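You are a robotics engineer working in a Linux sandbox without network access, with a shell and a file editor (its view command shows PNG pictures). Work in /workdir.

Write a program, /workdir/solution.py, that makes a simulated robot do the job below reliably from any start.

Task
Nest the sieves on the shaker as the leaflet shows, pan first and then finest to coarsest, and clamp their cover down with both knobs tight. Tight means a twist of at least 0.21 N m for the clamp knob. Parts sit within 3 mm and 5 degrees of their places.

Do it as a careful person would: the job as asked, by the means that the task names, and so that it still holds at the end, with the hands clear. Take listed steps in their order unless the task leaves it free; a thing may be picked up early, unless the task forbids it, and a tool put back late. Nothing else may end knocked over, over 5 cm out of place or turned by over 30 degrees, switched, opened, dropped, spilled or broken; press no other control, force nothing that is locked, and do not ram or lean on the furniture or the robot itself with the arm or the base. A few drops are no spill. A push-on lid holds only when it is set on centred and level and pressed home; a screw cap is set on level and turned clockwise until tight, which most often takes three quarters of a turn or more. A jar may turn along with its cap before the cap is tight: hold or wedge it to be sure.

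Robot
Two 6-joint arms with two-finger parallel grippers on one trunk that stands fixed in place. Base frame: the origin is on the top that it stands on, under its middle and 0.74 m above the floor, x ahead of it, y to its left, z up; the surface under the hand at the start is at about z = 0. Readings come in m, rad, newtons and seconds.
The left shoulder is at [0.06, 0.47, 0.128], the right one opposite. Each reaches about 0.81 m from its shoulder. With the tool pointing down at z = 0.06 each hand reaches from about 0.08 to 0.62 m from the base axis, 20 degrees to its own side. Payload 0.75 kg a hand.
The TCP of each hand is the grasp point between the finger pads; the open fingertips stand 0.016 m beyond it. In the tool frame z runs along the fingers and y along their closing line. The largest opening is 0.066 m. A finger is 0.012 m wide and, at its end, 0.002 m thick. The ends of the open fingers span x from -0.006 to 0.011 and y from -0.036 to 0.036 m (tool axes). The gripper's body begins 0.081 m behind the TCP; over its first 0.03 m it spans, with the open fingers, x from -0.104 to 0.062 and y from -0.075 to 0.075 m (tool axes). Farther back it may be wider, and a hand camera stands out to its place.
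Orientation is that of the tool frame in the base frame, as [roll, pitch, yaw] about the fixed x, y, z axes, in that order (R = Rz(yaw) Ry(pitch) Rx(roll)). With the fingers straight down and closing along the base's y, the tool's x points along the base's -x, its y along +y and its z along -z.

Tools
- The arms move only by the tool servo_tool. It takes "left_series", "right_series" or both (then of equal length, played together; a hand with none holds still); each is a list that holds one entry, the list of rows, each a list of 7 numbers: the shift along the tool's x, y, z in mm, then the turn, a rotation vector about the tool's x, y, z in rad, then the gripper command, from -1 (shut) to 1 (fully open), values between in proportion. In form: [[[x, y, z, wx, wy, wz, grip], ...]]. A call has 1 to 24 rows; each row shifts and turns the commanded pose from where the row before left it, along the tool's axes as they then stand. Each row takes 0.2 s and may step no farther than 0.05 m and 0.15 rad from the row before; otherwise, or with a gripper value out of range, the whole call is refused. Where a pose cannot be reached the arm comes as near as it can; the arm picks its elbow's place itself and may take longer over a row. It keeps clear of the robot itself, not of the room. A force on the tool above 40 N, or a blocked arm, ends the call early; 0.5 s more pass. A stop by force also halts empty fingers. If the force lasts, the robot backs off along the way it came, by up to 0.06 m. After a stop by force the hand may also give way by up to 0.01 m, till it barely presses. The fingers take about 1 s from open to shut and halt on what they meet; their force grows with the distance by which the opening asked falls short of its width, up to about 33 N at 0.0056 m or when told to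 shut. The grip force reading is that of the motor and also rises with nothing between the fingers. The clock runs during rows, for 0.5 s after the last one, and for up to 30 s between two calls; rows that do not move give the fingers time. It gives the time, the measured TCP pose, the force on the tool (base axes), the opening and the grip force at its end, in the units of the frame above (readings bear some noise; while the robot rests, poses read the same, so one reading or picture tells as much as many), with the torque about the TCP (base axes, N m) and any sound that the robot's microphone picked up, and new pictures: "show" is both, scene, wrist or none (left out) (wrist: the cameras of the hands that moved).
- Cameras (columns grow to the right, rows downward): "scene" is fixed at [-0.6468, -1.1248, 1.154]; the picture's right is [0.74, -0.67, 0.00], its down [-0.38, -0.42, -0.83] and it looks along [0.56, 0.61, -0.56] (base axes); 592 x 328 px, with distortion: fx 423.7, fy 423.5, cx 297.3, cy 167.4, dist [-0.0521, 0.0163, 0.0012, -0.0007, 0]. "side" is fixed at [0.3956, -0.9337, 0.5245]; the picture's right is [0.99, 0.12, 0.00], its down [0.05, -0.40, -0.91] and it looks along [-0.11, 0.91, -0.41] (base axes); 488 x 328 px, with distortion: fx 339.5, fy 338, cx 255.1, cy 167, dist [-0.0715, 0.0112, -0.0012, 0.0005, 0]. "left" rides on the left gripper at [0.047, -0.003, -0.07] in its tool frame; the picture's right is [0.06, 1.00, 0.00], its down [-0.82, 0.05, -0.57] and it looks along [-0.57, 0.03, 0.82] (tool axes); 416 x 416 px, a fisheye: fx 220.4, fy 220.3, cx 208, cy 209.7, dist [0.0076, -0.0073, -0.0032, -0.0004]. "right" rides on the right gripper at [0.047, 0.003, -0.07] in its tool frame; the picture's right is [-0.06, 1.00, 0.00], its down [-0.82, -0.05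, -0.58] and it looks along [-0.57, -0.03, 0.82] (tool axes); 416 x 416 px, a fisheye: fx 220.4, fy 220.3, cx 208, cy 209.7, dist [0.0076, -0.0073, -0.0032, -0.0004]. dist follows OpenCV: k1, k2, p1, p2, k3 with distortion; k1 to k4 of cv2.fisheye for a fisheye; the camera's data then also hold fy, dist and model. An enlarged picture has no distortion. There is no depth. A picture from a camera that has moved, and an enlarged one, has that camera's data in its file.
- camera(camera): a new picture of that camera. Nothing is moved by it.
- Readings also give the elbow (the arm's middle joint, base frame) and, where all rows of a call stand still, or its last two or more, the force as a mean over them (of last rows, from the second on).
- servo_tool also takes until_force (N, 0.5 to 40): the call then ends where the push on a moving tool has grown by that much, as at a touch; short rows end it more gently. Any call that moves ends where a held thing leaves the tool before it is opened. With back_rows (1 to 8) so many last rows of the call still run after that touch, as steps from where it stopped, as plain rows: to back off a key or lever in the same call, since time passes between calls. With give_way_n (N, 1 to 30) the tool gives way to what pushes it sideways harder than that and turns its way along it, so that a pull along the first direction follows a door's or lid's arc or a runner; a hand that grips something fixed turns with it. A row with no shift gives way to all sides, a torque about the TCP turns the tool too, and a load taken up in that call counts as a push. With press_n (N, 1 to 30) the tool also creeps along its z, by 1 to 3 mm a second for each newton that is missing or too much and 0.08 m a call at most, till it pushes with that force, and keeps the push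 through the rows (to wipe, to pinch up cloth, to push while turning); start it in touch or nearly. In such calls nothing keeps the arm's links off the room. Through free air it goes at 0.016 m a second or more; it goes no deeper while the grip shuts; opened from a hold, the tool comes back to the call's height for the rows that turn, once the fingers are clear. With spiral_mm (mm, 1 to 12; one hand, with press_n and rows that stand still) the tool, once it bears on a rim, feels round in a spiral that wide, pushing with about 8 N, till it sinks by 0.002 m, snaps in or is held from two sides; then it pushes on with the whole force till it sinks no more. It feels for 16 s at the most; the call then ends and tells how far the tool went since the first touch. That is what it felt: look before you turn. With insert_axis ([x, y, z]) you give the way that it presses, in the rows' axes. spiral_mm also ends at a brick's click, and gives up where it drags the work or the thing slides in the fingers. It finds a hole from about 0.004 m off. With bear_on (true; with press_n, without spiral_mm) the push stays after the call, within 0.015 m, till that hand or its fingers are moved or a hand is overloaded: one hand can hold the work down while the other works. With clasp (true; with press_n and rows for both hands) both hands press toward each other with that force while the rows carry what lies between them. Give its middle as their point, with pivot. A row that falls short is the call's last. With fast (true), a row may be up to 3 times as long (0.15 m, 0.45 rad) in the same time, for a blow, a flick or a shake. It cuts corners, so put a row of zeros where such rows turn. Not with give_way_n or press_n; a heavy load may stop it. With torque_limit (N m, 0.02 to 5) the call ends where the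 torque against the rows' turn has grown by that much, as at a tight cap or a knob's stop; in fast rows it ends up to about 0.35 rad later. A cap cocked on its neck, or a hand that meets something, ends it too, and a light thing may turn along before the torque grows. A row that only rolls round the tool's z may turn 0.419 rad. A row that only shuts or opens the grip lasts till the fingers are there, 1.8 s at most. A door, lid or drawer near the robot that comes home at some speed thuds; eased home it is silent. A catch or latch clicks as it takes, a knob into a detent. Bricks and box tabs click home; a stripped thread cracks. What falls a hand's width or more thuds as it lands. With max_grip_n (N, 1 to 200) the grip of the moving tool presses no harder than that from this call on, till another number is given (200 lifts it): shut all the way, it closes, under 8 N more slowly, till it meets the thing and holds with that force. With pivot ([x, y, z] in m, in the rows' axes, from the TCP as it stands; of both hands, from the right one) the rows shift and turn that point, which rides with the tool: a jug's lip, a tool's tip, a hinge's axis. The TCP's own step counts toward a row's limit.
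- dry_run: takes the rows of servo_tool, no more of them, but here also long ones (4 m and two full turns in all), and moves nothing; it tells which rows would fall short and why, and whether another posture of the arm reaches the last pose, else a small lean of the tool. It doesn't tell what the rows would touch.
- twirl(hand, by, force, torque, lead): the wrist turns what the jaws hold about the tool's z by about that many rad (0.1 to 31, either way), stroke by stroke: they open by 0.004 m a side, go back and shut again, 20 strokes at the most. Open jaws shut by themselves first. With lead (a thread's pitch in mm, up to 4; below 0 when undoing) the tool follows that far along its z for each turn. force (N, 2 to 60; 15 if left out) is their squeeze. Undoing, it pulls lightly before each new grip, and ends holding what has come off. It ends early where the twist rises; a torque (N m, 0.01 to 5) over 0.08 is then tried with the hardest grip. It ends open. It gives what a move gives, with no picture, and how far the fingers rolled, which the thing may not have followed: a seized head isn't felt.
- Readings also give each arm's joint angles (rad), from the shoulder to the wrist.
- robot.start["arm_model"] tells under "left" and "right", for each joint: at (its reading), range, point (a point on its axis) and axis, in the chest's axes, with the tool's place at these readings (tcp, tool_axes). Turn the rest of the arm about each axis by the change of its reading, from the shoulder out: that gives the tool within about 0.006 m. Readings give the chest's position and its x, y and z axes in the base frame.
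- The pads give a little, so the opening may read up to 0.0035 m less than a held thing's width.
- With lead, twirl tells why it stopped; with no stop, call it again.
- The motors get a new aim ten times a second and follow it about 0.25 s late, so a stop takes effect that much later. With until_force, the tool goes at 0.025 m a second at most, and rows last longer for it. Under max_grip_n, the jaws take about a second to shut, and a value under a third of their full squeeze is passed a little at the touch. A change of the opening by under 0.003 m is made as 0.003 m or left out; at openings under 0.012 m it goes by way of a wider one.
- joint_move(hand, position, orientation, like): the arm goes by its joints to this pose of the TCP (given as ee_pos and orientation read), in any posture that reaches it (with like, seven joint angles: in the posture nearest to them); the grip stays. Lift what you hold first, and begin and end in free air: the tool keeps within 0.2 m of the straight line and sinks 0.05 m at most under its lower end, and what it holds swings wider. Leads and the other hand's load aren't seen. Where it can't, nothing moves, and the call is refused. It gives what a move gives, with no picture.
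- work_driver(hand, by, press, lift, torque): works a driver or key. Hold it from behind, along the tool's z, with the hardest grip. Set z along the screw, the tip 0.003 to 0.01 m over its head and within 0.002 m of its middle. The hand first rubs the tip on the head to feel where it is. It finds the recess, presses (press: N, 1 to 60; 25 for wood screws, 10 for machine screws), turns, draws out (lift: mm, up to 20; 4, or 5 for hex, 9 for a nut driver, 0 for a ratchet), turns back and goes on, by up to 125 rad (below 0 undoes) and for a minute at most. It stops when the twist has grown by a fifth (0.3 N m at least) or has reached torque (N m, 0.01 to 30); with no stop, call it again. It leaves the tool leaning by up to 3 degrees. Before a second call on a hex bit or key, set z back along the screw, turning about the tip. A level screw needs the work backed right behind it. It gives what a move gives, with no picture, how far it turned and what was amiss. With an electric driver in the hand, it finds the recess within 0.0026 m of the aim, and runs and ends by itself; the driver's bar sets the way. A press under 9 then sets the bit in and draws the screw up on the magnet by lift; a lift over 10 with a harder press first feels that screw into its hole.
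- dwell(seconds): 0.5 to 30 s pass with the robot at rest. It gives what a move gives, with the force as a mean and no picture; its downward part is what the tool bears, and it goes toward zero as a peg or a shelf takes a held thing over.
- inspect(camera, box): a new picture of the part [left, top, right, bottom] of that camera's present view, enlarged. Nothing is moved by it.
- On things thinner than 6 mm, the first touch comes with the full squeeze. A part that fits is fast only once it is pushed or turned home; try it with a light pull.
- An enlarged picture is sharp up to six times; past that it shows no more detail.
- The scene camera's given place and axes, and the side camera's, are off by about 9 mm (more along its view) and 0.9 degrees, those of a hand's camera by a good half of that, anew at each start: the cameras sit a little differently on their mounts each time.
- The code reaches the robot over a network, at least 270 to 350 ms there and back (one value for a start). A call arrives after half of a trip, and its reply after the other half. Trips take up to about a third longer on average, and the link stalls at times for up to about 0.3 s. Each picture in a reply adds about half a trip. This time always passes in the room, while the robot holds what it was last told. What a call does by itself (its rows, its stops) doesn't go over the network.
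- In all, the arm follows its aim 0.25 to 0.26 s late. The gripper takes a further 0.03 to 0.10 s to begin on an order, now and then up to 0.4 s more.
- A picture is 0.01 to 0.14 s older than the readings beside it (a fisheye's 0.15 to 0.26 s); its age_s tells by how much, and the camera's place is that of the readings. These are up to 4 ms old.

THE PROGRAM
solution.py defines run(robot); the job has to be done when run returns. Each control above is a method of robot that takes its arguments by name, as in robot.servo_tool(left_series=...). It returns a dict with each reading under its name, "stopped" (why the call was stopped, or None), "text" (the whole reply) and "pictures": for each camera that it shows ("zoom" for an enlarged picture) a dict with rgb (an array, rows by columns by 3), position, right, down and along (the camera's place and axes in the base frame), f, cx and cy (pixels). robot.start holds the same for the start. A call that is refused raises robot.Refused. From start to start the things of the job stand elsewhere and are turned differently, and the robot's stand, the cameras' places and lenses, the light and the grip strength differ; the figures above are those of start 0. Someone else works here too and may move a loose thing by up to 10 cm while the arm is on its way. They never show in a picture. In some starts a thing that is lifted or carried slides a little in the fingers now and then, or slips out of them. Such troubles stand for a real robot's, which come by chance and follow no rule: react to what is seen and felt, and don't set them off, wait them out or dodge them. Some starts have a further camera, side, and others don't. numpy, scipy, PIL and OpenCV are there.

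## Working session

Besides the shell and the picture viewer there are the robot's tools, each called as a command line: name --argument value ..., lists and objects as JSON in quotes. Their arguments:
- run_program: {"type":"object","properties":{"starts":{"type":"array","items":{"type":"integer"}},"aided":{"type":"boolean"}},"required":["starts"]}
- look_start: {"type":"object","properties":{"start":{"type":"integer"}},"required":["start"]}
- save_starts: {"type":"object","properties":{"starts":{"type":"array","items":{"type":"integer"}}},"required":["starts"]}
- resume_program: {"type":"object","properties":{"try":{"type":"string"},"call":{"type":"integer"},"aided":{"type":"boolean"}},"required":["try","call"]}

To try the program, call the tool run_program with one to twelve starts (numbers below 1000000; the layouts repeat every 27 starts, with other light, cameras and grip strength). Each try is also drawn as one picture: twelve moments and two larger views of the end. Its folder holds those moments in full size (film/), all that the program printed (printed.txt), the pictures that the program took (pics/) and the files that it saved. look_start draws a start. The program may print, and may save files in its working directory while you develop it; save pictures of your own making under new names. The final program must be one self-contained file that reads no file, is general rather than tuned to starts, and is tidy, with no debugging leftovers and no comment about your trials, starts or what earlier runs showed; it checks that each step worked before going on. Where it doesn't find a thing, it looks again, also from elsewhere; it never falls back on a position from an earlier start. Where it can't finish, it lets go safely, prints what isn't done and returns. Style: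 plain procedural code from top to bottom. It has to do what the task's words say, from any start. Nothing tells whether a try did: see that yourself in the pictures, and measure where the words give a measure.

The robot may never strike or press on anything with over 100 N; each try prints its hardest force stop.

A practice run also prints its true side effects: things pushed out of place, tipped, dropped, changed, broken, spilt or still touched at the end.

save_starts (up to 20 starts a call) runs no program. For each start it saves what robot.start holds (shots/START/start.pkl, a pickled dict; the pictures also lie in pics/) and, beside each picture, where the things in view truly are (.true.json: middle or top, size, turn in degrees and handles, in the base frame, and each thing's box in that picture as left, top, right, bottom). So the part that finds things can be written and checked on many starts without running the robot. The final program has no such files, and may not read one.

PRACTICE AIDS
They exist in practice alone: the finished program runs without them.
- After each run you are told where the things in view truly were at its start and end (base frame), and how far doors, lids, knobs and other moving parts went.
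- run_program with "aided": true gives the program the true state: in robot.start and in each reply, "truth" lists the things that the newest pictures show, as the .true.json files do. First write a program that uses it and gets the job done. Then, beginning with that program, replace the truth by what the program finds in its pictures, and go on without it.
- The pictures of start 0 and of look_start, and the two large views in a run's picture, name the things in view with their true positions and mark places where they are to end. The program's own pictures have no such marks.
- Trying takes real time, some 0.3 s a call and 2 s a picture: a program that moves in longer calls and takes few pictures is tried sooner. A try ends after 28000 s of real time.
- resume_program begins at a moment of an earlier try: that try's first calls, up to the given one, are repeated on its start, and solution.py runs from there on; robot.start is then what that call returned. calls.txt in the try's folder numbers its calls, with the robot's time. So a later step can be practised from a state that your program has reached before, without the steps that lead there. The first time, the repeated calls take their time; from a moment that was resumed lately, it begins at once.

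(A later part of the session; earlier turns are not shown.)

```bash
cd /workdir; cat src/c_find.py src/d_fit.py
```

```text
# ---------------------------------------------------------------- finding things

SIEVES = ("blue", "green", "yellow", "orange", "red")
CELL = 0.003
GRID = np.stack(np.meshgrid(np.arange(-0.12, 0.78, CELL), np.arange(-0.63, 0.69, CELL), [0.0], indexing="ij"),
                -1)[:, :, 0].astype(np.float32)
KERNEL_X, KERNEL_Y = np.mgrid[-40:41, -40:41] * CELL
KERNEL_R = np.hypot(KERNEL_X, KERNEL_Y)


def overhead(view, errors, z):
    """A view mapped onto the level plane at height z, and how well it shows each cell."""
    place, axes = eye(view, errors)
    ray = GRID + (z * UP - place).astype(np.float32)
    pixels = lens(view, ray @ axes.astype(np.float32))
    far = np.linalg.norm(ray, axis=2)
    good = np.clip((0.75 - far) / 0.15, 0, 1) * np.clip((-ray[..., 2] / far - 0.3) / 0.15, 0, 1)
    return sample(view["F"], pixels), sample(view["open"], pixels) * good


def hue_match(F, name):
    a, b, floor = HUE[name]
    toward, aside = F[..., 1] * a + F[..., 2] * b, np.abs(F[..., 1] * b - F[..., 2] * a)
    return np.clip(((toward - (2.6 if name in ("orange", "red") else 1) * aside) / (F[..., 0] + 0.2) - floor) / 0.15, 0, 1)


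def edge_directions(F):
    """Edge directions as unit vectors of the doubled angle, shortened where the edge is faint."""
    gx, gy = cv2.Sobel(F, -1, 0, 1) / 8, cv2.Sobel(F, -1, 1, 0) / 8
    return np.dstack([(gx * gx - gy * gy).sum(2), 2 * (gx * gy).sum(2)]) / ((gx * gx + gy * gy).sum(2) + 4e-4)[..., None]


def blend(layers, channel):
    total = sum(np.atleast_3d(channel(F)) * weight[..., None] for F, weight in layers)
    return np.squeeze(total / (sum(weight for _, weight in layers) + 0.2)[..., None]).astype(np.float32)


def mean_over(image, region, weights=1.0):
    return cv2.filter2D(image, -1, (region * weights / region.sum()).astype(np.float32), borderType=cv2.BORDER_CONSTANT)


def band(inner, outer):
    return (KERNEL_R >= inner) & (KERNEL_R < outer)


def circle_match(layers, radius):
    directions, a = blend(layers, edge_directions), 2 * np.arctan2(KERNEL_Y, KERNEL_X)
    ring = band(radius - 0.004, radius + 0.004)
    return mean_over(directions[..., 0], ring, np.cos(a)) + mean_over(directions[..., 1], ring, np.sin(a))


def darkness(F):
    return np.clip((0.5 - F[..., 0] - np.hypot(F[..., 1], F[..., 2]) / 2) / 0.2, 0, 1)


def chart(layers, kind):
    """For each cell, how much the layers look as if a thing of this kind stood there."""
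    if kind in SIEVES:
        image = blend(layers, lambda F: hue_match(F, kind))
        halves = [mean_over(image, band(0.042, 0.056) & half) for half in
                  (KERNEL_X > 0, KERNEL_X < 0, KERNEL_Y > 0, KERNEL_Y < 0)]
        return (np.mean(halves, 0) + np.min(halves, 0)) / 2 - mean_over(image, band(0, 0.03) | band(0.068, 0.078))
    if kind == "bar":
        image, best = blend(layers, lambda F: hue_match(F, kind)), 0
        for a in np.arange(0, np.pi, np.pi / 16):
            along = np.abs(KERNEL_X * np.cos(a) + KERNEL_Y * np.sin(a))
            across = np.abs(KERNEL_Y * np.cos(a) - KERNEL_X * np.sin(a))
            inside = (along < 0.096) & (across < 0.018)
            around = (along < 0.118) & (across < 0.04) & ~inside
            best = np.maximum(best, mean_over(image, inside | around, np.where(inside, 2.7, -1.3)))
        return best
    if kind == "knob":
        image = blend(layers, darkness)
        return mean_over(image, band(0, 0.015)) - mean_over(image, band(0.023, 0.035))
    if kind == "shaker":
        return circle_match(layers, 0.0505)
    knob = np.clip(mean_over(blend(layers, darkness), band(0, 0.01)) / 0.4, 0, 1)
    return circle_match(layers, 0.0495) * (knob if kind == "cover" else 1 - knob)


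CHART_HEIGHT = {"bar": 0.008, "cover": 0.008, "knob": 0.014, "pan": 0.029, "shaker": 0.071}


def peaks(score, count, apart=0.02):
    """The highest cells of a chart, best first, with their values."""
    found, score = [], score.copy()
    for _ in range(count):
        cell = np.unravel_index(score.argmax(), score.shape)
        found.append((GRID[cell].astype(float), score[cell]))
        score[np.linalg.norm(GRID - GRID[cell], axis=2) < apart] = -1
    return found


ERROR_SPREAD = np.array([0.05] * 6 + [0.006] * 3 + [0.009] * 3)


def rough_errors(views):
    """First estimate of both arms' errors, from the middles of the coloured things in single views."""
    names, marks = SIEVES + ("bar",), []
    for view in views:
        layers = [overhead(view, np.zeros(12), 0.018)]
        place, axes = eye(view, np.zeros(12))
        for k, name in enumerate(names):
            spot, value = peaks(chart(layers, name), 1)[0]
            if value > (0.5 if name == "bar" else 0.12):
                marks.append((view, k, spot, lens(view, (spot + 0.018 * UP - place) @ axes)))
    spots = [np.median([m[2][:2] for m in marks if m[1] == k] or [(0, 0)], 0) for k in range(len(names))]

    def misfit(x):
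        out = [x[:24] / np.tile(ERROR_SPREAD, 2) * 0.5]
        for view, k, _, pixel in marks:
            place, axes = eye(view, x[:24].reshape(2, 12)[HANDS.index(view["hand"])])
            point = np.append(x[24:].reshape(-1, 2)[k], 0.008 if names[k] == "bar" else 0.018)
            out.append((lens(view, (point - place) @ axes) - pixel) / 3)
        return np.concatenate(out)

    x = np.concatenate([np.zeros(24), *spots])
    for loss in ("soft_l1", "cauchy"):
        x = least_squares(misfit, x, loss=loss, x_scale=0.02, max_nfev=25).x
    DEBUG.update(marks=marks, res=misfit(x)[24:].reshape(-1, 2) * 3, spots=dict(zip(names, x[24:].reshape(-1, 2))))
    return dict(zip(HANDS, x[:24].reshape(2, 12)))


DEBUG = {}
# ---------------------------------------------------------------- fitting edges

PLAIN, COLOUR, DARK = 0, 1, 2
# Circular edges in mm: radius, height, what marks the edge, the way to the marked side (outward, upward),
# and the range in which it shows, as the cosine between the outward direction and the way to the camera.
CIRCLES = {
    "sieve": [(51.0, 30.0, PLAIN, (1, 0), -1, 0.03), (47.1, 26.6, COLOUR, (0, -1), -1, -0.08),
              (47.0, 29.0, PLAIN, (1, 0), 0.1, 1), (50.3, 26.7, COLOUR, (0, -1), 0.2, 1),
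              (50.3, 11.9, COLOUR, (0, 1), 0.2, 1), (46.7, 11.5, COLOUR, (0, 1), -0.85, -0.15),
              (50.4, 7.0, PLAIN, (1, 0), 0.2, 1)],
    "pan": [(50.9, 30.1, PLAIN, (1, 0), -1, 0.03), (47.7, 30.3, PLAIN, (1, 0), 0.1, 1),
            (46.8, 29.2, PLAIN, (1, 0), -1, -0.1), (50.8, 8.1, PLAIN, (1, 0), 0.1, 1)],
    "cover": [(51.0, 8.8, PLAIN, (1, 0), -1, 0), (50.9, 5.1, PLAIN, (1, 0), 0.05, 1),
              (8.9, 9.4, DARK, (-1, 0), 0.1, 1), (8.8, 25.8, DARK, (-1, 0), -1, -0.05)],
    "knob": [(14.2, 8.0, DARK, (-1, 0), 0, 1), (14.3, 19.4, DARK, (-1, 0), -1, 0)],
    "shaker": [(54.0, 73.0, PLAIN, (1, 0), -1, 0), (47.0, 73.0, PLAIN, (1, 0), -1, 1),
               (54.0, 65.0, PLAIN, (1, 0), 0.2, 1)],
    "bar": [],
}
ROD_APART, ROD_RADIUS, ROD_TOP = 0.08, 0.004, 0.238
# Half length, half width, and the heights of the near and the far edge.
SLABS = {"bar": (0.096, 0.018, 0.0, 0.012), "shaker": (0.062, 0.094, 0.065, 0.065)}


def kind_of(name):
    return "sieve" if name in SIEVES else name.split()[0]


def outline(name, camera):
    """Edge points of a thing that show from a camera place, all in the thing's own axes.

    Each row holds the point, the edge's direction, the way to the marked side and the mark."""
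    kind, rows = kind_of(name), []

    def add(points, tangents, toward, mark):
        rows.append(np.hstack([points, np.broadcast_to(tangents, points.shape), np.broadcast_to(toward, points.shape),
                               np.full((len(points), 1), mark)]))

    def circle(radius, middle, mark, toward, low, high):
        a = np.linspace(0, 2 * np.pi, 60 if radius > 0.02 else 30, endpoint=False)
        out = np.stack([np.cos(a), np.sin(a), 0 * a], 1)
        facing = (unit(camera - middle - out * radius) * out).sum(1)
        out = out[(facing >= low) & (facing <= high)]
        add(middle + out * radius, np.cross(UP, out), out * toward[0] + UP * toward[1], mark)

    for radius, z, *rest in CIRCLES[kind]:
        circle(radius / 1000, UP * z / 1000, *rest)
    if kind in SLABS:
        *half, near, far = SLABS[kind]
        for axis, sign in ((0, 1), (0, -1), (1, 1), (1, -1)):
            out, length = np.eye(3)[axis] * sign, half[1 - axis]
            middle = out * half[axis] + UP * (near if camera @ out > half[axis] else far)
            steps = np.linspace(-0.9, 0.9, int(length * 220) + 2) * length
            add(middle + np.outer(steps, np.cross(UP, out)), np.cross(UP, out), -out, COLOUR if kind == "bar" else PLAIN)
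    if kind == "bar":
        for x, radius in ((-ROD_APART, 0.0044), (0, 0.011), (ROD_APART, 0.0044)):
            circle(radius, np.array([x, 0, 0.012]), PLAIN, (1, 0), 0, 1)
    if kind == "shaker":
        for y in (-ROD_APART, ROD_APART):
            foot = np.array([0, y, 0])
            for side in np.outer((1, -1), unit(np.cross(UP, camera - foot))):
                add(foot + side * ROD_RADIUS + np.outer(np.linspace(0.08, ROD_TOP - 0.004, 20), UP), UP, side, PLAIN)
    return np.vstack(rows)


def measure(view, place, axes, thing, window):
    """Compare a thing's outline with the edges within about window pixels of it in a view.

    Gives the outline's points, each one's pixel motion per metre, how far off the edge lies,
    how clear that edge is, and whether the point is in sight."""
    rows = outline(thing["name"], thing["R"].T @ (place - thing["p"]))
    points, to_camera = rows[:, :3] @ thing["R"].T + thing["p"], thing["R"].T @ axes
    c = (points - place) @ axes
    pixels = lens(view, c)
    motion = np.stack([(lens(view, c + step) - pixels) / 1e-5 for step in np.eye(3) * 1e-5], 2)
    tangent = unit((motion @ (rows[:, 3:6] @ to_camera)[..., None])[..., 0])
    normal = tangent[:, ::-1] * [-1, 1]
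    slope = (normal[:, None] @ motion)[:, 0]
    sign = np.where((slope * (rows[:, 6:9] @ to_camera)).sum(1) < 0, -1, 1)[:, None]
    normal, slope = normal * sign, slope * sign @ axes.T
    steps = np.arange(-np.ceil(2 * window) - 1, np.ceil(2 * window) + 1.1, 0.5)
    line = pixels[:, None] + normal[:, None] * steps[:, None]
    F = sum(sample(view["F"], line + tangent[:, None] * k) for k in (-1.2, 0, 1.2)) / 3
    change, mark = F[:, 2:] - F[:, :-2], rows[:, 9:]
    a, b, _ = HUE.get(thing["name"], (0, 0, 0))
    strength = np.where(mark == PLAIN, np.linalg.norm(change, axis=2),
                        np.where(mark == DARK, -change[..., 0], 1.5 * change[..., 1:] @ [a, b])).clip(0)
    before, at, after, steps = strength[:, :-2], strength[:, 1:-1], strength[:, 2:], steps[2:-2]
    merit = ((at >= before) & (at > after)) * np.sqrt(at) * np.exp(-0.5 * (steps / window) ** 2)
    best = np.arange(len(rows)), merit.argmax(1)
    before, at, after = before[best], at[best], after[best]
    off = steps[best[1]] + 0.25 * np.clip((before - after) / np.minimum(before - 2 * at + after, -1e-9), -1, 1)
    in_sight = (sample(view["open"], pixels[None])[0] > 0.99) & (c[:, 2] > 0.01)
    return points, slope, off, at ** 2 / (at ** 2 + 0.03 ** 2) * (merit[best] > 0) * in_sight, in_sight


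def shows(view, place, axes, thing):
    c = (thing["p"] + 0.02 * UP - place) @ axes
    far = np.linalg.norm(c)
    return c[2] > 0 and far < 0.6 and np.abs(lens(view, c) - view["cx"]).max() < view["cx"] + view["f"] * 0.12 / far


def window_for(view, window):
    return window if view["wide"] else max(window * view["f"] / 315, 1.2)


def weigh(view, off, clear, window):
    return clear / (1 + (off / window) ** 2) ** 2 * 0.3 * min(1, 600 / view["f"])


ON_TABLE = np.array([0.02, 0.02, 1e-6, 1e-6, 1e-6, 0.3])


def calibrate(views, things, errors, windows):
    """Fit both arms' errors, and the places of things standing on the table, to the edges in the views."""
    size = 24 + 6 * len(things)
    spread = np.concatenate([ERROR_SPREAD, ERROR_SPREAD, np.tile(ON_TABLE, len(things))])
    for window in windows:
        H, g = np.diag(spread ** -2.0), np.zeros(size)
        g[:24] = -np.concatenate([errors[h] for h in HANDS]) / spread[:24] ** 2
        for view in views:
            x, first, wide = errors[view["hand"]], 12 * HANDS.index(view["hand"]), window_for(view, window)
            place, axes = eye(view, x)
            moved = [eye(view, x + step) for step in np.eye(12) * 1e-6]
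            effect = np.array([[*(p - place), *rotvec(A @ axes.T)] for p, A in moved]).T / 1e-6
            for k, thing in enumerate(things):
                if shows(view, place, axes, thing):
                    points, slope, off, clear, _ = measure(view, place, axes, thing, wide)
                    J = np.zeros((len(off), size))
                    J[:, first:first + 12] = -np.hstack([slope, np.cross(points - place, slope)]) @ effect
                    J[:, 24 + 6 * k:30 + 6 * k] = np.hstack([slope, np.cross(points - thing["p"], slope)])
                    weighted = J.T * weigh(view, off, clear, wide)
                    H, g = H + weighted @ J, g + weighted @ off
        step = np.linalg.solve(H, g)
        for k, hand in enumerate(HANDS):
            errors[hand] = errors[hand] + step[12 * k:12 * k + 12]
        for thing, move in zip(things, step[24:].reshape(-1, 6)):
            thing.update(p=thing["p"] + move[:3], R=rot(move[3:]) @ thing["R"])


def fit(views, errors, guess, windows, spread=ON_TABLE):
    """Fit one thing's pose to the views. spread tells how far shift and turn may be off the guess.

    The result also tells how many outline points were in sight and which share of them lay on an edge."""
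    thing, moved = dict(guess), np.zeros(6)
    eyes = [(view, *eye(view, errors[view["hand"]])) for view in views]
    for window in windows:
        H, g, hits, count = np.diag(spread ** -2.0), -moved / spread ** 2, 0, 0
        for view, place, axes in eyes:
            if shows(view, place, axes, thing):
                wide = window_for(view, window)
                points, slope, off, clear, in_sight = measure(view, place, axes, thing, wide)
                J = np.hstack([slope, np.cross(points - thing["p"], slope)])
                weighted = J.T * weigh(view, off, clear, wide)
                H, g = H + weighted @ J, g + weighted @ off
                hits, count = hits + clear @ np.exp(-0.5 * (off / (0.7 * wide)) ** 2), count + in_sight.sum()
        step = np.linalg.solve(H, g)
        moved += step
        thing.update(p=thing["p"] + step[:3], R=rot(step[3:]) @ thing["R"], match=hits / (count + 5), count=count)
    return thing


def search(views, errors, name, free):
    """The best match for a thing on the table, among the cells marked free."""
    kind = name if name in SIEVES else kind_of(name)
    layers = [overhead(view, errors[view["hand"]], CHART_HEIGHT.get(kind, 0.019)) for view in views]
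    found = []
    for spot, value in peaks(chart(layers, kind) * free, 3):
        turns = {"bar": np.arange(0, np.pi, 0.1), "shaker": np.arange(-0.7, 0.71, 0.05)}.get(kind, [0])
        tries = [fit(views, errors, dict(name=name, p=spot, R=rz(a)), [2.5]) for a in turns]
        thing = fit(views, errors, max(tries, key=lambda t: t["match"]), [3, 2.5, 2, 1.5, 1.2, 1.2])
        found.append(dict(thing, likeness=value))
    DEBUG[name] = found
    return max(found, key=lambda t: t["match"] * max(t["likeness"], 0) ** 0.5)


def uncovered(things):
    """The cells of the table that none of these things stands on."""
    free = np.ones(GRID.shape[:2], bool)
    for thing in things:
        local = np.abs((GRID - thing["p"]) @ thing["R"])
        if thing["name"] in SLABS:
            half = (0.1, 0.022) if thing["name"] == "bar" else (0.08, 0.11)
            free &= (local[..., :2] > half).any(2)
        else:
            free &= np.hypot(local[..., 0], local[..., 1]) > (0.025 if kind_of(thing["name"]) == "knob" else 0.06)
    return free
```

```bash
cd /workdir; cat src/e_room.py src/f_move.py
```

```text
# ---------------------------------------------------------------- keeping clear

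OPEN = 0.066
# Spheres that cover the hand, in mm: x, y, z in the tool frame and radius. A finger's y counts from its pad.
FINGER = np.array([(2, 2, 10, 7), (2, 5, -2, 9), (2, 9, -17, 13), (2, 15, -40, 18), (0, 20, -65, 22)]) / 1000
PALM = np.array([(0, y, -103, 30) for y in (-55, -28, 0, 28, 55)]
                + [(50, 0, -78, 22), (30, 0, -100, 20), (-45, 0, -110, 35), (-80, 0, -105, 28), (-60, 0, -150, 35),
                   (0, 0, -150, 38), (0, 0, -200, 42)]) / 1000
# Upright blocks that cover each thing, in mm: x, y, half length, half width, rounding, top.
BLOCKS = {"sieve": [(0, 0, 0, 0, 51, 30)], "pan": [(0, 0, 0, 0, 51, 30)], "knob": [(0, 0, 0, 0, 15, 21)],
          "cover": [(0, 0, 0, 0, 51, 9), (0, 0, 0, 0, 9, 29)], "bar": [(0, 0, 96, 18, 0, 12)],
          "shaker": [(0, 0, 82, 112, 0, 55), (0, 0, 62, 94, 0, 65), (0, 0, 0, 0, 54, 73),
                     (0, 80, 0, 0, 4, 238), (0, -80, 0, 0, 4, 238)]}


def load_spheres(name):
    """Spheres that cover a carried thing, in its own axes."""
    a = np.arange(16) * np.pi / 8
    if name == "bar":
        return np.array([(x, y, 0.006, 0.009) for x in np.linspace(-0.088, 0.088, 12) for y in (-0.01, 0.01)])
    if kind_of(name) == "knob":
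        return np.array([(0, 0, 0.012, 0.015)])
    return np.stack([0.043 * np.cos(a), 0.043 * np.sin(a), 0 * a + 0.009, 0 * a + 0.009], 1)


def body(hand, q, opening, load=None):
    """Middles and radii of spheres that cover hand, load and forearm; the fingers' come first."""
    finger = FINGER + [0, opening / 2, 0, 0]
    spheres = [finger, finger * [1, -1, 1, 1], PALM]
    if load:
        own = load_spheres(load["name"])
        spheres.append(np.hstack([own[:, :3] @ load["R"].T + load["p"], own[:, 3:]]))
    spheres = np.vstack(spheres)
    elbow, wrist, R = chain(hand, q)
    middles = (wrist + R[..., 2] * HAND)[..., None, :] + spheres[:, :3] @ np.swapaxes(R, -1, -2)
    arm = elbow[..., None, :] + (wrist - elbow)[..., None, :] * np.linspace(0, 0.8, 5)[:, None]
    return np.concatenate([middles, arm], -2), np.append(spheres[:, 3], [0.055, 0.045, 0.045, 0.045, 0.045])


def obstacles(cell, skip=()):
    """The room and the things in it as upright blocks: x, y, heading, half length, half width, rounding, top."""
    x, y, _ = cell.things["shaker"]["p"]
    blocks = [(0, 0, 0, 2, 2, 0, 0), (0, 0, 0, 0, 0, 0.055, 1), (x + 0.85, 0, 0, 0.5, 2, 0, 1), (0, y + 1.15, 0, 2, 0.5, 0, 1)]
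    for shoulder in SHOULDER.values():
        blocks += [(*shoulder[:2], 0, 0, 0, 0.1, 0.26)]
    blocks += [(cell.leaflet[0] + 0.1 + 0.5 * z, cell.leaflet[1] + 0.25, 0, 0.1, 0.25, 0, z + 0.07) for z in (0, 0.07, 0.14, 0.2)]
    for name, thing in cell.things.items():
        if name not in skip:
            for dx, dy, length, width, rounding, top in np.array(BLOCKS[kind_of(name)]) / 1000:
                middle = thing["p"] + thing["R"] @ [dx, dy, 0]
                blocks.append((*middle[:2], heading(thing["R"][:, 0]), length, width, rounding, thing["p"][2] + top))
    return np.array(blocks)


def distance(blocks, points):
    """Distance from each point to the nearest block; below zero inside it."""
    x, y, turn, length, width, rounding, top = blocks.T
    dx, dy, above = points[..., :1] - x, points[..., 1:2] - y, points[..., 2:] - top
    a = np.abs(dx * np.cos(turn) + dy * np.sin(turn)) - length
    b = np.abs(dy * np.cos(turn) - dx * np.sin(turn)) - width
    beside = np.hypot(a.clip(0), b.clip(0)) + np.maximum(a, b).clip(None, 0) - rounding
    return (np.hypot(beside.clip(0), above.clip(0)) + np.maximum(beside, above).clip(None, 0)).min(-1)


def other(hand):
    return HANDS[1 - HANDS.index(hand)]


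def joints(cell, hand):
    """The true joint angles."""
    return cell.arm[hand].q + cell.errors[hand][:6]


def clearance(cell, hand, q, opening, load=None, skip=(), tips=True):
    """The free gap round the arm at these true joint angles; below zero also where a joint is out of range."""
    middles, radii = body(hand, q, opening, load)
    gaps = distance(obstacles(cell, skip), middles) - radii
    if not tips:
        gaps[..., [0, 1, 5, 6]] = 1
    fellow = cell.arm[other(hand)]
    theirs, their_radii = body(other(hand), joints(cell, other(hand)), fellow.opening, fellow.load)
    between = np.linalg.norm(middles[..., None, :] - theirs, axis=-1) - radii[:, None] - their_radii - 0.02
    return np.where(slack(hand, q - cell.errors[hand][:6]) < 0, -1, np.minimum(gaps.min(-1), between.min((-1, -2))))


def between(a, b, step):
    return np.linspace(a, b, int(np.ceil(np.abs(b - a).max() / step)) + 1)


def route(ends, samples, to_joints, gap, toll):
    """The cheapest chain of free straight legs from one end to the other by way of some samples, as joint angles."""
    wanted = min(0.015, gap(to_joints(ends)).min() - 0.002)
    nodes = np.vstack([ends, samples[gap(to_joints(samples)) > 0.025][:250]])
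    cost = np.linalg.norm(nodes[:, None] - nodes, axis=2) * (toll(nodes)[:, None] + toll(nodes)) + 0.03
    legs = {}
    for _ in range(1500):
        total, previous = dijkstra(cost, indices=1, return_predecessors=True)
        if not np.isfinite(total[0]):
            break
        order = [0]
        while order[-1] != 1:
            order.append(previous[order[-1]])
        for i, j in zip(order, order[1:]):
            if (i, j) not in legs:
                states = between(nodes[i], nodes[j], 0.006)
                q = to_joints(states)
                away = np.linalg.norm(states[:, None] - ends, axis=2).min(1)
                needed = np.minimum(wanted + 0.15 * away, 0.015)
                legs[i, j] = q
                if (gap(q) < needed).any() or np.abs(np.diff(q, axis=0)).max(initial=0) > 0.15:
                    cost[i, j] = cost[j, i] = np.inf
                    break
        else:
            return [legs[pair] for pair in zip(order, order[1:])]
    raise Trouble("no free path")


JOINT_REACH = np.array([0.5, 0.5, 0.4, 0.2, 0.2, 0.12])


def free_route(cell, hand, goal, opening):
    """A path for the empty hand."""
    ends = np.array([joints(cell, hand), goal])
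    samples = ends[0] + cell.random.random((900, 1)) * (ends[1] - ends[0])
    samples += cell.random.normal(size=(900, 6)) * [0.3, 0.25, 0.3, 0.4, 0.35, 0.4] + [0, -0.15, 0, 0, 0, 0]
    return route(ends * JOINT_REACH, samples * JOINT_REACH, lambda s: s / JOINT_REACH,
                 lambda q: clearance(cell, hand, q, opening), lambda s: np.ones(len(s)))


def level_route(cell, hand, p, R):
    """A low path on which the load stays level, to this tool pose."""
    arm = cell.arm[hand]
    here, turned = forward(hand, joints(cell, hand))
    change = inverse(hand, p, R) - joints(cell, hand)
    turn = change[0] - change[5] + wrap(heading(R[:, 1]) - heading(turned[:, 1]) - change[0] + change[5])
    ends = np.array([[*here, 0], [*p, 0.1 * turn]])
    samples = ends[0] + cell.random.random((1500, 1)) * (ends[1] - ends[0])
    samples += cell.random.normal(size=(1500, 4)) * [0.09, 0.09, 0.06, 0.04]
    return route(ends, samples, lambda s: inverse(hand, s[:, :3], rz(s[:, 3] / 0.1 - turn) @ R),
                 lambda q: clearance(cell, hand, q, arm.opening, arm.load), lambda s: 0.3 + 6 * s[:, 2].clip(0))


# ---------------------------------------------------------------- moving

def note(cell, reply):
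    """Keep the readings of a reply."""
    for hand, arm in cell.arm.items():
        if hand + "_joint angles" in reply:
            arm.q = inverse(hand, *read_pose(reply, hand))
            arm.width = reply[hand + "_gripper_width"]
            arm.torque = np.array(reply[hand + "_wrist_torque"])
            arm.force = np.array(reply[hand + "_force"])
    return reply


def tool(cell, hand):
    """The true pose of the tool."""
    return forward(hand, joints(cell, hand))


def friction(q):
    """By how much each joint's aim must lead it: a share for its weight, and one toward the way it moves."""
    weight = 0.021 * np.sin(q[1] + BEND) + 0.01 * np.sin(q[1] + q[2])
    return (np.array([0, -weight, -0.0095, 0, -0.003, 0]),
            np.array([0.004, 0.0065 + 0.28 * abs(weight), 0.0095, 0.004, 0.004, 0.005]))


def send(cell, hand, aims, **options):
    """Run the arm through these aims, given as joint readings. Tells whether it ran them all."""
    arm, rows = cell.arm[hand], []
    p0, R0 = forward(hand, arm.aim)
    for p, R in zip(*forward(hand, np.array(aims))):
        rows.append([*(R0.T @ (p - p0) * 1000).tolist(), *rotvec(R0.T @ R).tolist(), 2 * arm.opening / OPEN - 1])
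        p0, R0 = p, R
    for first in range(0, len(rows), 24):
        reply = note(cell, cell.robot.servo_tool(**{hand + "_series": [rows[first:first + 24]]}, **options))
        if reply["stopped"] or any("out of reach" in key for key in reply):
            arm.aim, arm.side, arm.lost = arm.q, np.zeros(6), True
            return False
    arm.aim = aims[-1]
    return True


def jump(cell, hand, q):
    """Go by the joints to these readings, which also makes the aim known again."""
    arm, (p, R) = cell.arm[hand], forward(hand, q)
    arm.side = np.sign(q - arm.q)
    note(cell, cell.robot.joint_move(hand=hand, position=p.tolist(), orientation=Rotation.from_matrix(R).as_euler("xyz").tolist()))
    arm.aim, arm.lost = q, False


def follow(cell, hand, legs, step=0.028, **options):
    """Follow legs of true joint angles in rows of this length, leading each joint by its friction."""
    arm, aims = cell.arm[hand], []
    last = arm.q
    for leg in legs:
        p, R = forward(hand, leg)
        turned = Rotation.from_matrix(R[1:] @ np.swapaxes(R[:-1], 1, 2)).magnitude() if len(leg) > 1 else []
        rows = np.cumsum([0, *np.maximum(np.linalg.norm(np.diff(p, axis=0), axis=1), np.multiply(turned, 0.28)) / step])
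        for at in np.linspace(0, rows[-1], max(int(np.ceil(rows[-1])), 1) + 1)[1:]:
            q = np.array([np.interp(at, rows, column) for column in leg.T]) - cell.errors[hand][:6]
            moves = np.abs(q - last) > 0.002
            arm.side, last = np.where(moves, np.sign(q - last), arm.side), np.where(moves, q, last)
            lead, band = friction(q)
            aims.append(q + lead + band * arm.side)
    return send(cell, hand, shorten(hand, arm.aim, aims), **options)


def shorten(hand, first, aims):
    """Split the steps between aims that would be too long for one row."""
    out = []
    for a, b in zip([first, *aims], aims):
        (p0, R0), (p1, R1) = forward(hand, a), forward(hand, b)
        count = int(max(np.linalg.norm(p1 - p0) / 0.046, np.linalg.norm(rotvec(R1 @ R0.T)) / 0.138)) + 1
        out.extend(np.linspace(a, b, count + 1)[1:])
    return out


def line(cell, hand, p, R, step=0.015, **options):
    """Move the tool straight to a pose."""
    p0, R0 = tool(cell, hand)
    share = np.linspace(0, 1, 25)[:, None]
    turns = Rotation.from_rotvec(share * rotvec(R @ R0.T)).as_matrix()
    leg = inverse(hand, p0 + share * (p - p0), turns @ R0)
    if slack(hand, leg[-1] - cell.errors[hand][:6]) < -0.07:
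        raise Trouble("out of reach")
    return follow(cell, hand, [leg], step, **options)


def settle(cell, hand, p, R, points, within, height=0.002, lean=0.025, tries=8):
    """Work off the last error of the tool's pose, with the small joints where they can do it.

    within bounds the level error of these points of the tool frame, height their mean height and lean the turn."""
    arm, goal = cell.arm[hand], p + points @ R.T

    def miss(q):
        at, turned = forward(hand, q)
        off = goal - at - points @ turned.T
        return np.concatenate([off[:, :2].ravel() / within / len(off) ** 0.5, [off[:, 2].mean() / height],
                               rotvec(R @ turned.T) / lean])

    def size(error):
        return max(np.linalg.norm(error[:-4]), abs(error[-4]), np.linalg.norm(error[-3:]))

    for _ in range(tries):
        q = joints(cell, hand)
        error = miss(q)
        DEBUG.setdefault("settle", []).append(float(round(size(error), 1)))
        if size(error) < 1:
            return True
        J = np.stack([error - miss(q + step) for step in np.eye(6) * 1e-6], 1) / 1e-6
        for used in ([3, 4, 5], [2, 3, 4, 5], [0, 3, 4, 5], [0, 2, 3, 4, 5], [1, 2, 3, 4, 5], [0, 1, 2, 3, 4, 5]):
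            change = np.zeros(6)
            change[used] = np.linalg.solve(J[:, used].T @ J[:, used] + 300 * np.eye(len(used)), J[:, used].T @ error)
            if size(error - J @ change) < 0.8:
                break
        DEBUG["settle"].append("".join(map(str, used[:-3])))
        side = np.where(np.abs(change) > 0.001, np.sign(change), arm.side)
        aim = arm.aim + 0.8 * change.clip(-0.03, 0.03) * (side * change > 0) + 0.7 * friction(q)[1] * (side - arm.side)
        arm.side = side
        if not send(cell, hand, shorten(hand, arm.aim, [aim] * 4)):
            break
    return size(miss(joints(cell, hand))) < 1


def set_opening(cell, hand, opening, **options):
    arm = cell.arm[hand]
    arm.opening = opening
    return send(cell, hand, [arm.aim] * 2, **options)


def travel(cell, hand, goal):
    """Take the empty hand to these true joint angles."""
    arm = cell.arm[hand]
    if arm.lost:
        jump(cell, hand, arm.q + friction(arm.q)[0])
    if not follow(cell, hand, free_route(cell, hand, goal, arm.opening)):
        raise Trouble("the arm was stopped on its way")


# ---------------------------------------------------------------- looking

def snapshot(cell, hand, rest=0.5):
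    """A picture from a hand's camera, once the arm has come to rest."""
    note(cell, cell.robot.dwell(seconds=rest))
    view = make_view(hand, cell.mount[hand], cell.robot.camera(camera=hand)["pictures"][hand])
    return develop(view, cell.tint[hand]) if hand in cell.tint else view


def close_up(cell, view, point, radius):
    """An enlarged picture of a point that the present wide view shows."""
    place, axes = eye(view, cell.errors[view["hand"]])
    half = int(np.clip(view["f"] * radius / np.linalg.norm(point - place), 35, 150))
    u, v = np.clip(lens(view, (point - place) @ axes), half + 1, len(view["rgb"]) - half - 2).astype(int).tolist()
    picture = cell.robot.inspect(camera=view["hand"], box=[u - half, v - half, u + half, v + half])["pictures"]["zoom"]
    return develop(make_view(view["hand"], view["mount"], picture), cell.tint[view["hand"]])


def viewpoints(cell, hand, point, near, far, low, high, skip=()):
    """Free postures from which a hand's camera sees a point, within a range of distance and of height angle."""
    count, (offset, mounted) = 3000, cell.mount[hand]
    around, up = cell.random.uniform(-np.pi, np.pi, count), cell.random.uniform(low, high, count)
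    toward = leaning(around, np.pi / 2 - up)
    places = point - toward[..., 2] * cell.random.uniform(near, far, (count, 1))
    R = toward @ rz(cell.random.uniform(-1.2, 1.2, count)) @ ry(cell.random.uniform(-0.05, 0.25, count))
    q = inverse(hand, places - R @ offset, R)
    usable = (slack(hand, q) > 0.1) & (q[:, 2] > 0.9)
    q, places = q[usable], places[usable]
    rays = places[:, None] + (point - places)[:, None] * np.linspace(0, 0.85, 20)[:, None]
    usable = (clearance(cell, hand, q, OPEN) > 0.03) & (distance(obstacles(cell, skip), rays).min(1) > 0.003)
    return q[usable], places[usable]


SURVEY = np.array([[-0.29, -0.44, 2.17, 0.57, 1.36, -1.02], [0.55, -0.06, 1.32, -0.28, 2.02, -1.19],
                   [0.68, 0.23, 1.02, 0.26, 1.47, -0.8], [1.19, -0.29, 1.7, -0.13, 1.95, 0.07],
                   [1.0, 0.0, 1.24, 0.35, 1.68, 1.17], [1.01, -0.27, 1.74, 0.27, 1.73, 1.33],
                   [0.59, -0.26, 1.63, 0.37, 1.88, 0.66], [0.3, 0.21, 0.97, 0.31, 2.08, 0.83]])
PARKED = np.array([0.0, -0.4, 1.75, 0, 1.6, 0])
LOOSE = ("bar",) + SIEVES + ("cover", "pan", "knob 1", "knob 2")


def find_leaflet(views, errors, things):
    """The near right corner of the leaflet's foot: the paper is the largest patch that is bluer than the table."""
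    blue = blend([overhead(v, errors[v["hand"]], 0.005) for v in views], lambda F: F[..., 2])
    beyond = GRID - things["shaker"]["p"]
    paper = (blue > 0.07) & uncovered(things.values()) & (beyond[..., 0] > 0) & (np.abs(beyond[..., 1] - 0.3) < 0.3)
    labels = cv2.connectedComponents(cv2.morphologyEx(paper.astype(np.uint8), cv2.MORPH_OPEN, np.ones((5, 5), np.uint8)))[1]
    patch = GRID[labels == np.bincount(labels.ravel(), minlength=2)[1:].argmax() + 1]
    if len(patch) < 500:
        raise Trouble("the leaflet was not found")
    x = np.percentile(patch[:, 0], 0.5)
    return np.array([x, patch[patch[:, 0] < x + 0.06, 1].min()]) - 0.005


def survey(cell):
    """Look the table over with both hands; find the things and the arms' errors."""
    views = []
    for hand in HANDS:
        taken = []
        for q in SURVEY:
            jump(cell, hand, mirrored(hand, q))
            taken.append(snapshot(cell, hand))
        jump(cell, hand, mirrored(hand, PARKED))
        cell.tint[hand] = table_tint(taken)
        views += [develop(view, cell.tint[hand]) for view in taken]
    cell.errors = rough_errors(views)
    for names, windows in ((LOOSE[:6], [4, 3, 2, 1.5]), (("shaker",) + LOOSE[6:], [2, 1.5, 1.2, 1])):
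        for name in names:
            cell.things[name] = search(views, cell.errors, name, uncovered(cell.things.values()))
        calibrate(views, list(cell.things.values()), cell.errors, windows)
    cell.leaflet = find_leaflet(views, cell.errors, cell.things)
    cell.views = views


def study_shaker(cell):
    """Look closely at the shaker from several sides, to know it and the arms' errors best where it counts."""
    shaker = cell.things["shaker"]
    for hand in HANDS:
        q, places = viewpoints(cell, hand, shaker["p"] + 0.13 * UP, 0.17, 0.26, 0.1, 1.2, skip=["shaker"])
        chosen = [np.linalg.norm(q - joints(cell, hand), axis=1).argmin()] if len(q) else []
        while 0 < len(chosen) < 4:
            spread = np.linalg.norm(np.hstack([places, 0.06 * q])[:, None] - np.hstack([places, 0.06 * q])[chosen], axis=2)
            chosen.append(spread.min(1).argmax())
        for k in chosen:
            travel(cell, hand, q[k])
            view = snapshot(cell, hand)
            cell.views += [view, close_up(cell, view, shaker["p"] + 0.07 * UP, 0.065)]
        travel(cell, hand, mirrored(hand, PARKED))
    calibrate(cell.views, list(cell.things.values()), cell.errors, [2, 1.5, 1.2, 1, 1, 1])


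def new_cell(robot):
    """All that is known about the robot and the things round it."""
    cell = SimpleNamespace(robot=robot, things={}, tint={}, random=np.random.default_rng(0),
                           errors={hand: np.zeros(12) for hand in HANDS},
                           mount={hand: camera_mount(robot.start, hand) for hand in HANDS},
                           arm={hand: SimpleNamespace(opening=OPEN, load=None, lost=True) for hand in HANDS})
    note(cell, robot.start)
    return cell
```

```bash
cd /workdir; cat src/g_carry.py dev/rec.py dev/env.py dev/e22.py dev/sh.py
```

```text
# ---------------------------------------------------------------- picking and placing

PAD = np.array([0.0025, 0, 0.011])
WALL = 0.0487
APPROACH_OPENING = {"sieve": 0.026, "pan": 0.026, "cover": 0.04, "bar": 0.056, "knob": 0.05}
IN_HAND = np.array([0.003] * 3 + [0.1, 0.1, 0.05])
RING = np.array([(0.045, 0, 0), (-0.045, 0, 0), (0, 0.045, 0), (0, -0.045, 0)])


def holds(name):
    """Ways to hold a thing: the tool's pose in the thing's axes, and a mark-down for the less secure ones."""
    kind, ways = kind_of(name), []
    for degrees in range(-45, 50, 5):
        R, odd = leaning(0, np.radians(degrees)), 0.0002 * abs(degrees - 25)
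        if kind in ("sieve", "pan"):
            points = [(0, WALL, 0.0225), (0, -WALL, 0.0225)]
        else:
            points = {"cover": [(0, 0, 0.0195)], "knob": [(0, 0, 0.0145)], "bar": [(0, 0, 0.009)]}[kind]
        ways += [(point - R @ PAD, R, odd) for point in np.array(points)]
    return ways


def put(thing, hold):
    """The tool's pose when it has this hold on a thing."""
    return thing["p"] + thing["R"] @ hold[0], thing["R"] @ hold[1]


def carried(name, hold):
    """The pose in the tool frame of a thing in this hold."""
    return dict(name=name, p=-hold[1].T @ hold[0], R=hold[1].T)


def ease(cell, hand, name, p, R, rises):
    """How roomy and how well within reach these tool poses are, also when raised; in metres of clearance."""
    worst = 1
    for rise in rises:
        q = inverse(hand, p + rise * UP, R)
        gap = clearance(cell, hand, q, APPROACH_OPENING[kind_of(name)], skip=[name], tips=False)
        worst = np.minimum(worst, np.minimum(gap.clip(None, 0.03), 0.1 * slack(hand, q - cell.errors[hand][:6])))
    return worst - 0.003 * np.abs(q[..., 5]).clip(1.2) - 0.02 * (1.1 - q[..., 2]).clip(0) + 0.0036


def choose(cell, name, goal, hands):
    """The best hand and hold for taking a thing to a goal: its merit, the hand, the hold and how the goal is turned."""
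    turns = rz(np.arange(0, 2 * np.pi, np.pi if name == "bar" else np.pi / 18))
    best, thing = (-np.inf,), cell.things[name]
    for hand in hands:
        for p, R, odd in holds(name):
            hold = turns @ p, turns @ R
            at_pick = ease(cell, hand, name, thing["p"] + hold[0] @ thing["R"].T, thing["R"] @ hold[1], (0, 0.06))
            at_goal = ease(cell, hand, name, goal["p"] + hold[0] @ goal["R"].T, goal["R"] @ hold[1], (0, 0.03))
            i, j = at_pick.argmax(), at_goal.argmax()
            merit = min(at_pick[i], at_goal[j]) + 0.2 * (at_pick[i] + at_goal[j]) - odd
            if merit > best[0]:
                best = merit, hand, (hold[0][i], hold[1][i]), goal["R"] @ turns[j] @ turns[i].T
                DEBUG["choose"] = at_pick[i], at_goal[j], np.degrees(np.arcsin(R[0, 2])), p[1], j * 10
    return best


def measure_load(cell, hand, views):
    """Fit the pose of the load in the fingers. Tells whether it is still there."""
    arm = cell.arm[hand]
    p, R = forward(hand, views[0]["q"] + cell.errors[hand][:6])
    guess = dict(arm.load, p=p + R @ arm.load["p"], R=R @ arm.load["R"])
    seen = fit(views, cell.errors, guess, [12, 8, 6, 4, 3, 2.5, 2, 2], IN_HAND)
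    DEBUG["seen"] = seen
    log("   load", seen["name"], "shift", (seen["p"] - guess["p"]) * 1e3, "turn", np.degrees(rotvec(seen["R"] @ guess["R"].T)), round(seen["match"], 2), seen["count"], "width", arm.width)
    keep(cell, views, [seen])
    if seen["match"] < 0.3:
        return False
    arm.load = dict(name=seen["name"], p=R.T @ (seen["p"] - p), R=R.T @ seen["R"])
    return True


def pick(cell, hand, name, hold):
    arm, thing = cell.arm[hand], cell.things[name]
    p, R = put(thing, hold)
    arm.opening = OPEN
    travel(cell, hand, inverse(hand, p + 0.06 * UP, R))
    view = snapshot(cell, hand)
    seen = fit([view], cell.errors, thing, [6, 4, 3, 2, 1.5, 1.5])
    log("   hover", name, (seen["p"] - thing["p"]) * 1e3, round(seen["match"], 2), seen["count"])
    keep(cell, [view], [seen])
    cell.things[name] = seen
    p, R = put(seen, hold)
    arm.opening = APPROACH_OPENING[kind_of(name)]
    for rise in (0.024, 0):
        line(cell, hand, p + rise * UP, R, 0.01)
        settle(cell, hand, p + rise * UP, R, PAD[None], 0.001)
    set_opening(cell, hand, 0)
    arm.load = carried(name, hold)
    del cell.things[name]
    line(cell, hand, p + 0.035 * UP, R, 0.008)
    return measure_load(cell, hand, [snapshot(cell, hand)])


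def holding_at(load, p, R):
    """The tool pose that brings the load to this pose."""
    turned = R @ load["R"].T
    return p - turned @ load["p"], turned


def place(cell, hand, p, R):
    arm = cell.arm[hand]
    name = arm.load["name"]
    follow(cell, hand, level_route(cell, hand, *holding_at(arm.load, p + 0.028 * UP, R)), 0.02)
    measure_load(cell, hand, [snapshot(cell, hand)])
    points = RING @ arm.load["R"].T + arm.load["p"]
    for rise, within in ((0.018, 0.001), (0.011, 0.0006)):
        line(cell, hand, *holding_at(arm.load, p + rise * UP, R), 0.005)
        settle(cell, hand, *holding_at(arm.load, p + rise * UP, R), points, within)
    measure_load(cell, hand, [snapshot(cell, hand)])
    at, turned = holding_at(arm.load, p, R)
    line(cell, hand, at, turned, 0.003)
    log("   down", (tool(cell, hand)[0] - at) * 1e3, arm.force)
    measure_load(cell, hand, [snapshot(cell, hand)])
    set_opening(cell, hand, APPROACH_OPENING[kind_of(name)])
    arm.load = None
    cell.things[name] = dict(name=name, p=p, R=R)
    line(cell, hand, at + 0.03 * UP, turned, 0.008)
    arm.opening = OPEN
    line(cell, hand, at + 0.04 * UP - 0.03 * turned[:, 2], turned)
    view = snapshot(cell, hand)
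    seen = fit([view], cell.errors, cell.things[name], [6, 4, 3, 2, 1.5, 1.5], IN_HAND)
    log("   placed", name, (seen["p"] - p) * 1e3, np.degrees(rotvec(seen["R"] @ R.T)), round(seen["match"], 2), seen["count"])
    keep(cell, [view], [seen, cell.things["shaker"]])



# ---- dev only
import pickle, os, sys, time
np.set_printoptions(precision=4, suppress=True, linewidth=200)
LOG=open("log.txt","a") if os.path.exists(".link") else sys.stdout
def log(*a): print(*a,file=LOG,flush=True)
def _pack(r):
    r=dict(r);r.pop("text",None);r["pictures"]={k:dict(v,rgb=cv2.imencode(".png",v["rgb"])[1]) for k,v in (r.get("pictures") or {}).items()};return r
def _unpack(r):
    r=dict(r);r["pictures"]={k:dict(v,rgb=cv2.imdecode(v["rgb"],1)) for k,v in r["pictures"].items()};return r
class Rec:
    def __init__(s,robot):
        s.robot=robot;s.start=robot.start;s.Refused=robot.Refused;s.f=open("calls.pkl","wb");s.n=0;s.put("start",{},robot.start)
    def put(s,n,k,r): pickle.dump((n,k,r if isinstance(r,str) else _pack(r)),s.f);s.f.flush();s.last=r
    def __getattr__(s,n):
        def call(**k):
            s.n+=1
            try: r=getattr(s.robot,n)(**k)
            except s.Refused as e: s.put(n,k,str(e));log("REFUSED",n,e);raise
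            s.put(n,k,r)
            if r.get("stopped"): log("call",s.n,"stopped:",r["stopped"])
            return r
        return call
def calls(d):
    f=open(d+"/calls.pkl","rb");o=[]
    while True:
        try: o.append(pickle.load(f))
        except EOFError: return o
class End(BaseException): pass
class Replay:
    class Refused(Exception): pass
    def __init__(s,d): s.c=calls(d);s.start=_unpack(s.c[0][2]);s.n=0;s.last=s.start
    def __getattr__(s,n):
        def call(**k):
            s.n+=1
            if s.n>=len(s.c) or s.c[s.n][0]!=n: raise End(s.n,n)
            if isinstance(s.c[s.n][2],str): raise s.Refused(s.c[s.n][2])
            s.last=_unpack(s.c[s.n][2]);return s.last
        return call
def save(cell,tag):
    d=dict(vars(cell));r=d.pop('robot');d['views']=[{k:v for k,v in w.items() if k not in('F','open')} for w in d.get('views',[])]
    pickle.dump(d,open(f'cell_{tag}.pkl','wb'));log('SAVED',tag,'call',r.n+getattr(cell,'n0',0),'clock',r.last.get('clock'))
def restore(path,robot,dev=False):
    cell=SimpleNamespace(**pickle.load(open(path,'rb')));cell.robot=robot
    if dev:
        for v in cell.views: develop(v,cell.tint[v['hand']])
    return cell
def drawn(view,errors,things,k=2,w=1.5):
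    im=cv2.resize(view['rgb'],None,fx=k,fy=k,interpolation=cv2.INTER_CUBIC).copy();place,axes=eye(view,errors[view['hand']])
    for t in things:
        if not shows(view,place,axes,t): continue
        ww=window_for(view,w);P,_,off,clear,ins=measure(view,place,axes,t,ww)
        for u,o,c,i in zip(lens(view,(P-place)@axes),off,clear,ins):
            if i: cv2.circle(im,tuple(np.int32(np.clip(((u+0.5)*k-0.5)*16,-1e6,1e6))),20,(0,255,255) if c>0.3 and abs(o)<ww else (255,0,255),-1,cv2.LINE_AA,4)
    return im
KEPT=[0]
def keep(cell,views,things):
    for v in views:
        KEPT[0]+=1;cv2.imwrite(f'k{KEPT[0]:03d}_{things[0]["name"].replace(" ","")}.png',drawn(v,cell.errors,things)[...,::-1])
        pickle.dump(({k:x for k,x in v.items() if k not in('F','open')},things,dict(cell.errors),cell.tint),open(f'k{KEPT[0]:03d}.pkl','wb'))
    t=[(x['name'][-5:],x['centre'],x.get('tilt')) for x in cell.robot.last.get('truth') or [] if x['centre'][2]>0.02 and 'leaf' not in x['name']]
    log('   k',KEPT[0],'call',cell.robot.n,'truth',t[-1:] if t else '',DEBUG.pop('settle',''))
import glob,sys
for f in sorted(glob.glob('/workdir/src/*.py')): exec(compile(open(f).read(),f,'exec'))
exec(open('/workdir/dev/rec.py').read())
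sys.path.insert(0,'/workdir/dev');from sheet import sheet
def pics(d):
    o=[]
    for i,(n,k,r) in enumerate(calls(d)):
        if isinstance(r,str) or n=='start': continue
        for c,v in _unpack(r)['pictures'].items(): o.append((i,c,v))
    return o
TRUE=['pan','blue','green','yellow','orange','red','cover','bar','knob1','knob2']
def survey_views(d,n=16):
    C=calls(d);st=_unpack(C[0][2]);M={h:camera_mount(st,h) for h in HANDS}
    V=[make_view(c,M[c],p) for i,c,p in pics(d) if c in HANDS][:n]
    for h in HANDS:
        t=table_tint([v for v in V if v['hand']==h])
        for v in V:
            if v['hand']==h: develop(v,t);v['tint']=t
    return V
def truth(d):
    out={}
    for n,k,r in calls(d):
        if isinstance(r,str): continue
        t=r.get('truth')
        if t and len(t)>=10 and 'pan' in t[0]['name'] and 'knob' in t[9]['name']: out={a:(np.array(b['centre']),b['yaw']) for a,b in zip(TRUE,t)}
    return out
def aims(d,cell=None):
    cmd={h:forward(h,cell.arm[h].aim) for h in HANDS} if cell else {};o=[]
    for i,(n,k,r) in enumerate(calls(d)):
        if isinstance(r,str): continue
        if n=='joint_move': cmd[k['hand']]=np.array(k['position']),Rotation.from_euler('xyz',k['orientation']).as_matrix()
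        for h in HANDS:
            if n=='servo_tool' and h+'_series' in k:
                p,R=cmd[h]
                for row in k[h+'_series'][0]: p=p+R@np.array(row[:3])/1e3;R=R@rot(row[3:6])
                cmd[h]=p,R;o.append((i,h,len(k[h+'_series'][0]),inverse(h,p,R),inverse(h,*read_pose(r,h))))
                if r['stopped']: cmd[h]=read_pose(r,h)
            elif n=='dwell' and o and o[-1][1]==h: o.append((i,h,0,inverse(h,*cmd[h]),inverse(h,*read_pose(r,h))))
    return o
def run(robot):
    robot=Rec(robot);cell=restore('../014_start0/cell_survey.pkl',robot,True);note(cell,robot.start);t=time.time()
    study_shaker(cell);log('study',time.time()-t,cell.errors,cell.things['shaker']['p']);save(cell,'study')
    sh=cell.things['shaker']
    for k,name in enumerate(('pan',)+SIEVES[:2]):
        goal=dict(p=sh['p']+(0.065+0.022*k)*UP,R=sh['R']);t=time.time()
        merit,hand,hold,R=choose(cell,name,goal,HANDS);log(name,hand,merit,DEBUG['choose'],time.time()-t)
        pick(cell,hand,name,hold);place(cell,hand,goal['p'],R)
        travel(cell,hand,mirrored(hand,PARKED));save(cell,name)
# show calls: dir first last
exec(open('/workdir/dev/env.py').read())
C=calls(sys.argv[1]);a=int(sys.argv[2]);b=int(sys.argv[3]) if len(sys.argv)>3 else len(C)
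for i in range(a if a>=0 else len(C)+a,b):
    n,k,r=C[i]
    if isinstance(r,str): print(i,n,'REFUSED',r);continue
    h=k.get('hand') or ('left' if 'left_series' in k else 'right')
    rows=k.get(h+'_series',[[]])[0]
    std=('ee_pos','orientation','force','wrist_torque','gripper_width','grasp_force','joint angles','elbow','mean force')
    ex={a:v for a,v in r.items() if not any(a==x+'_'+y for x in HANDS for y in std) and a not in('pictures','truth','clock','chest position','chest axes') and v is not None}
    print(i,n,h,len(rows),{a:v for a,v in k.items() if 'series' not in a and a not in('position','orientation','hand')},r.get('clock'),*[r.get(h+'_'+y) for y in('ee_pos','force','wrist_torque','gripper_width','grasp_force')],ex)
```

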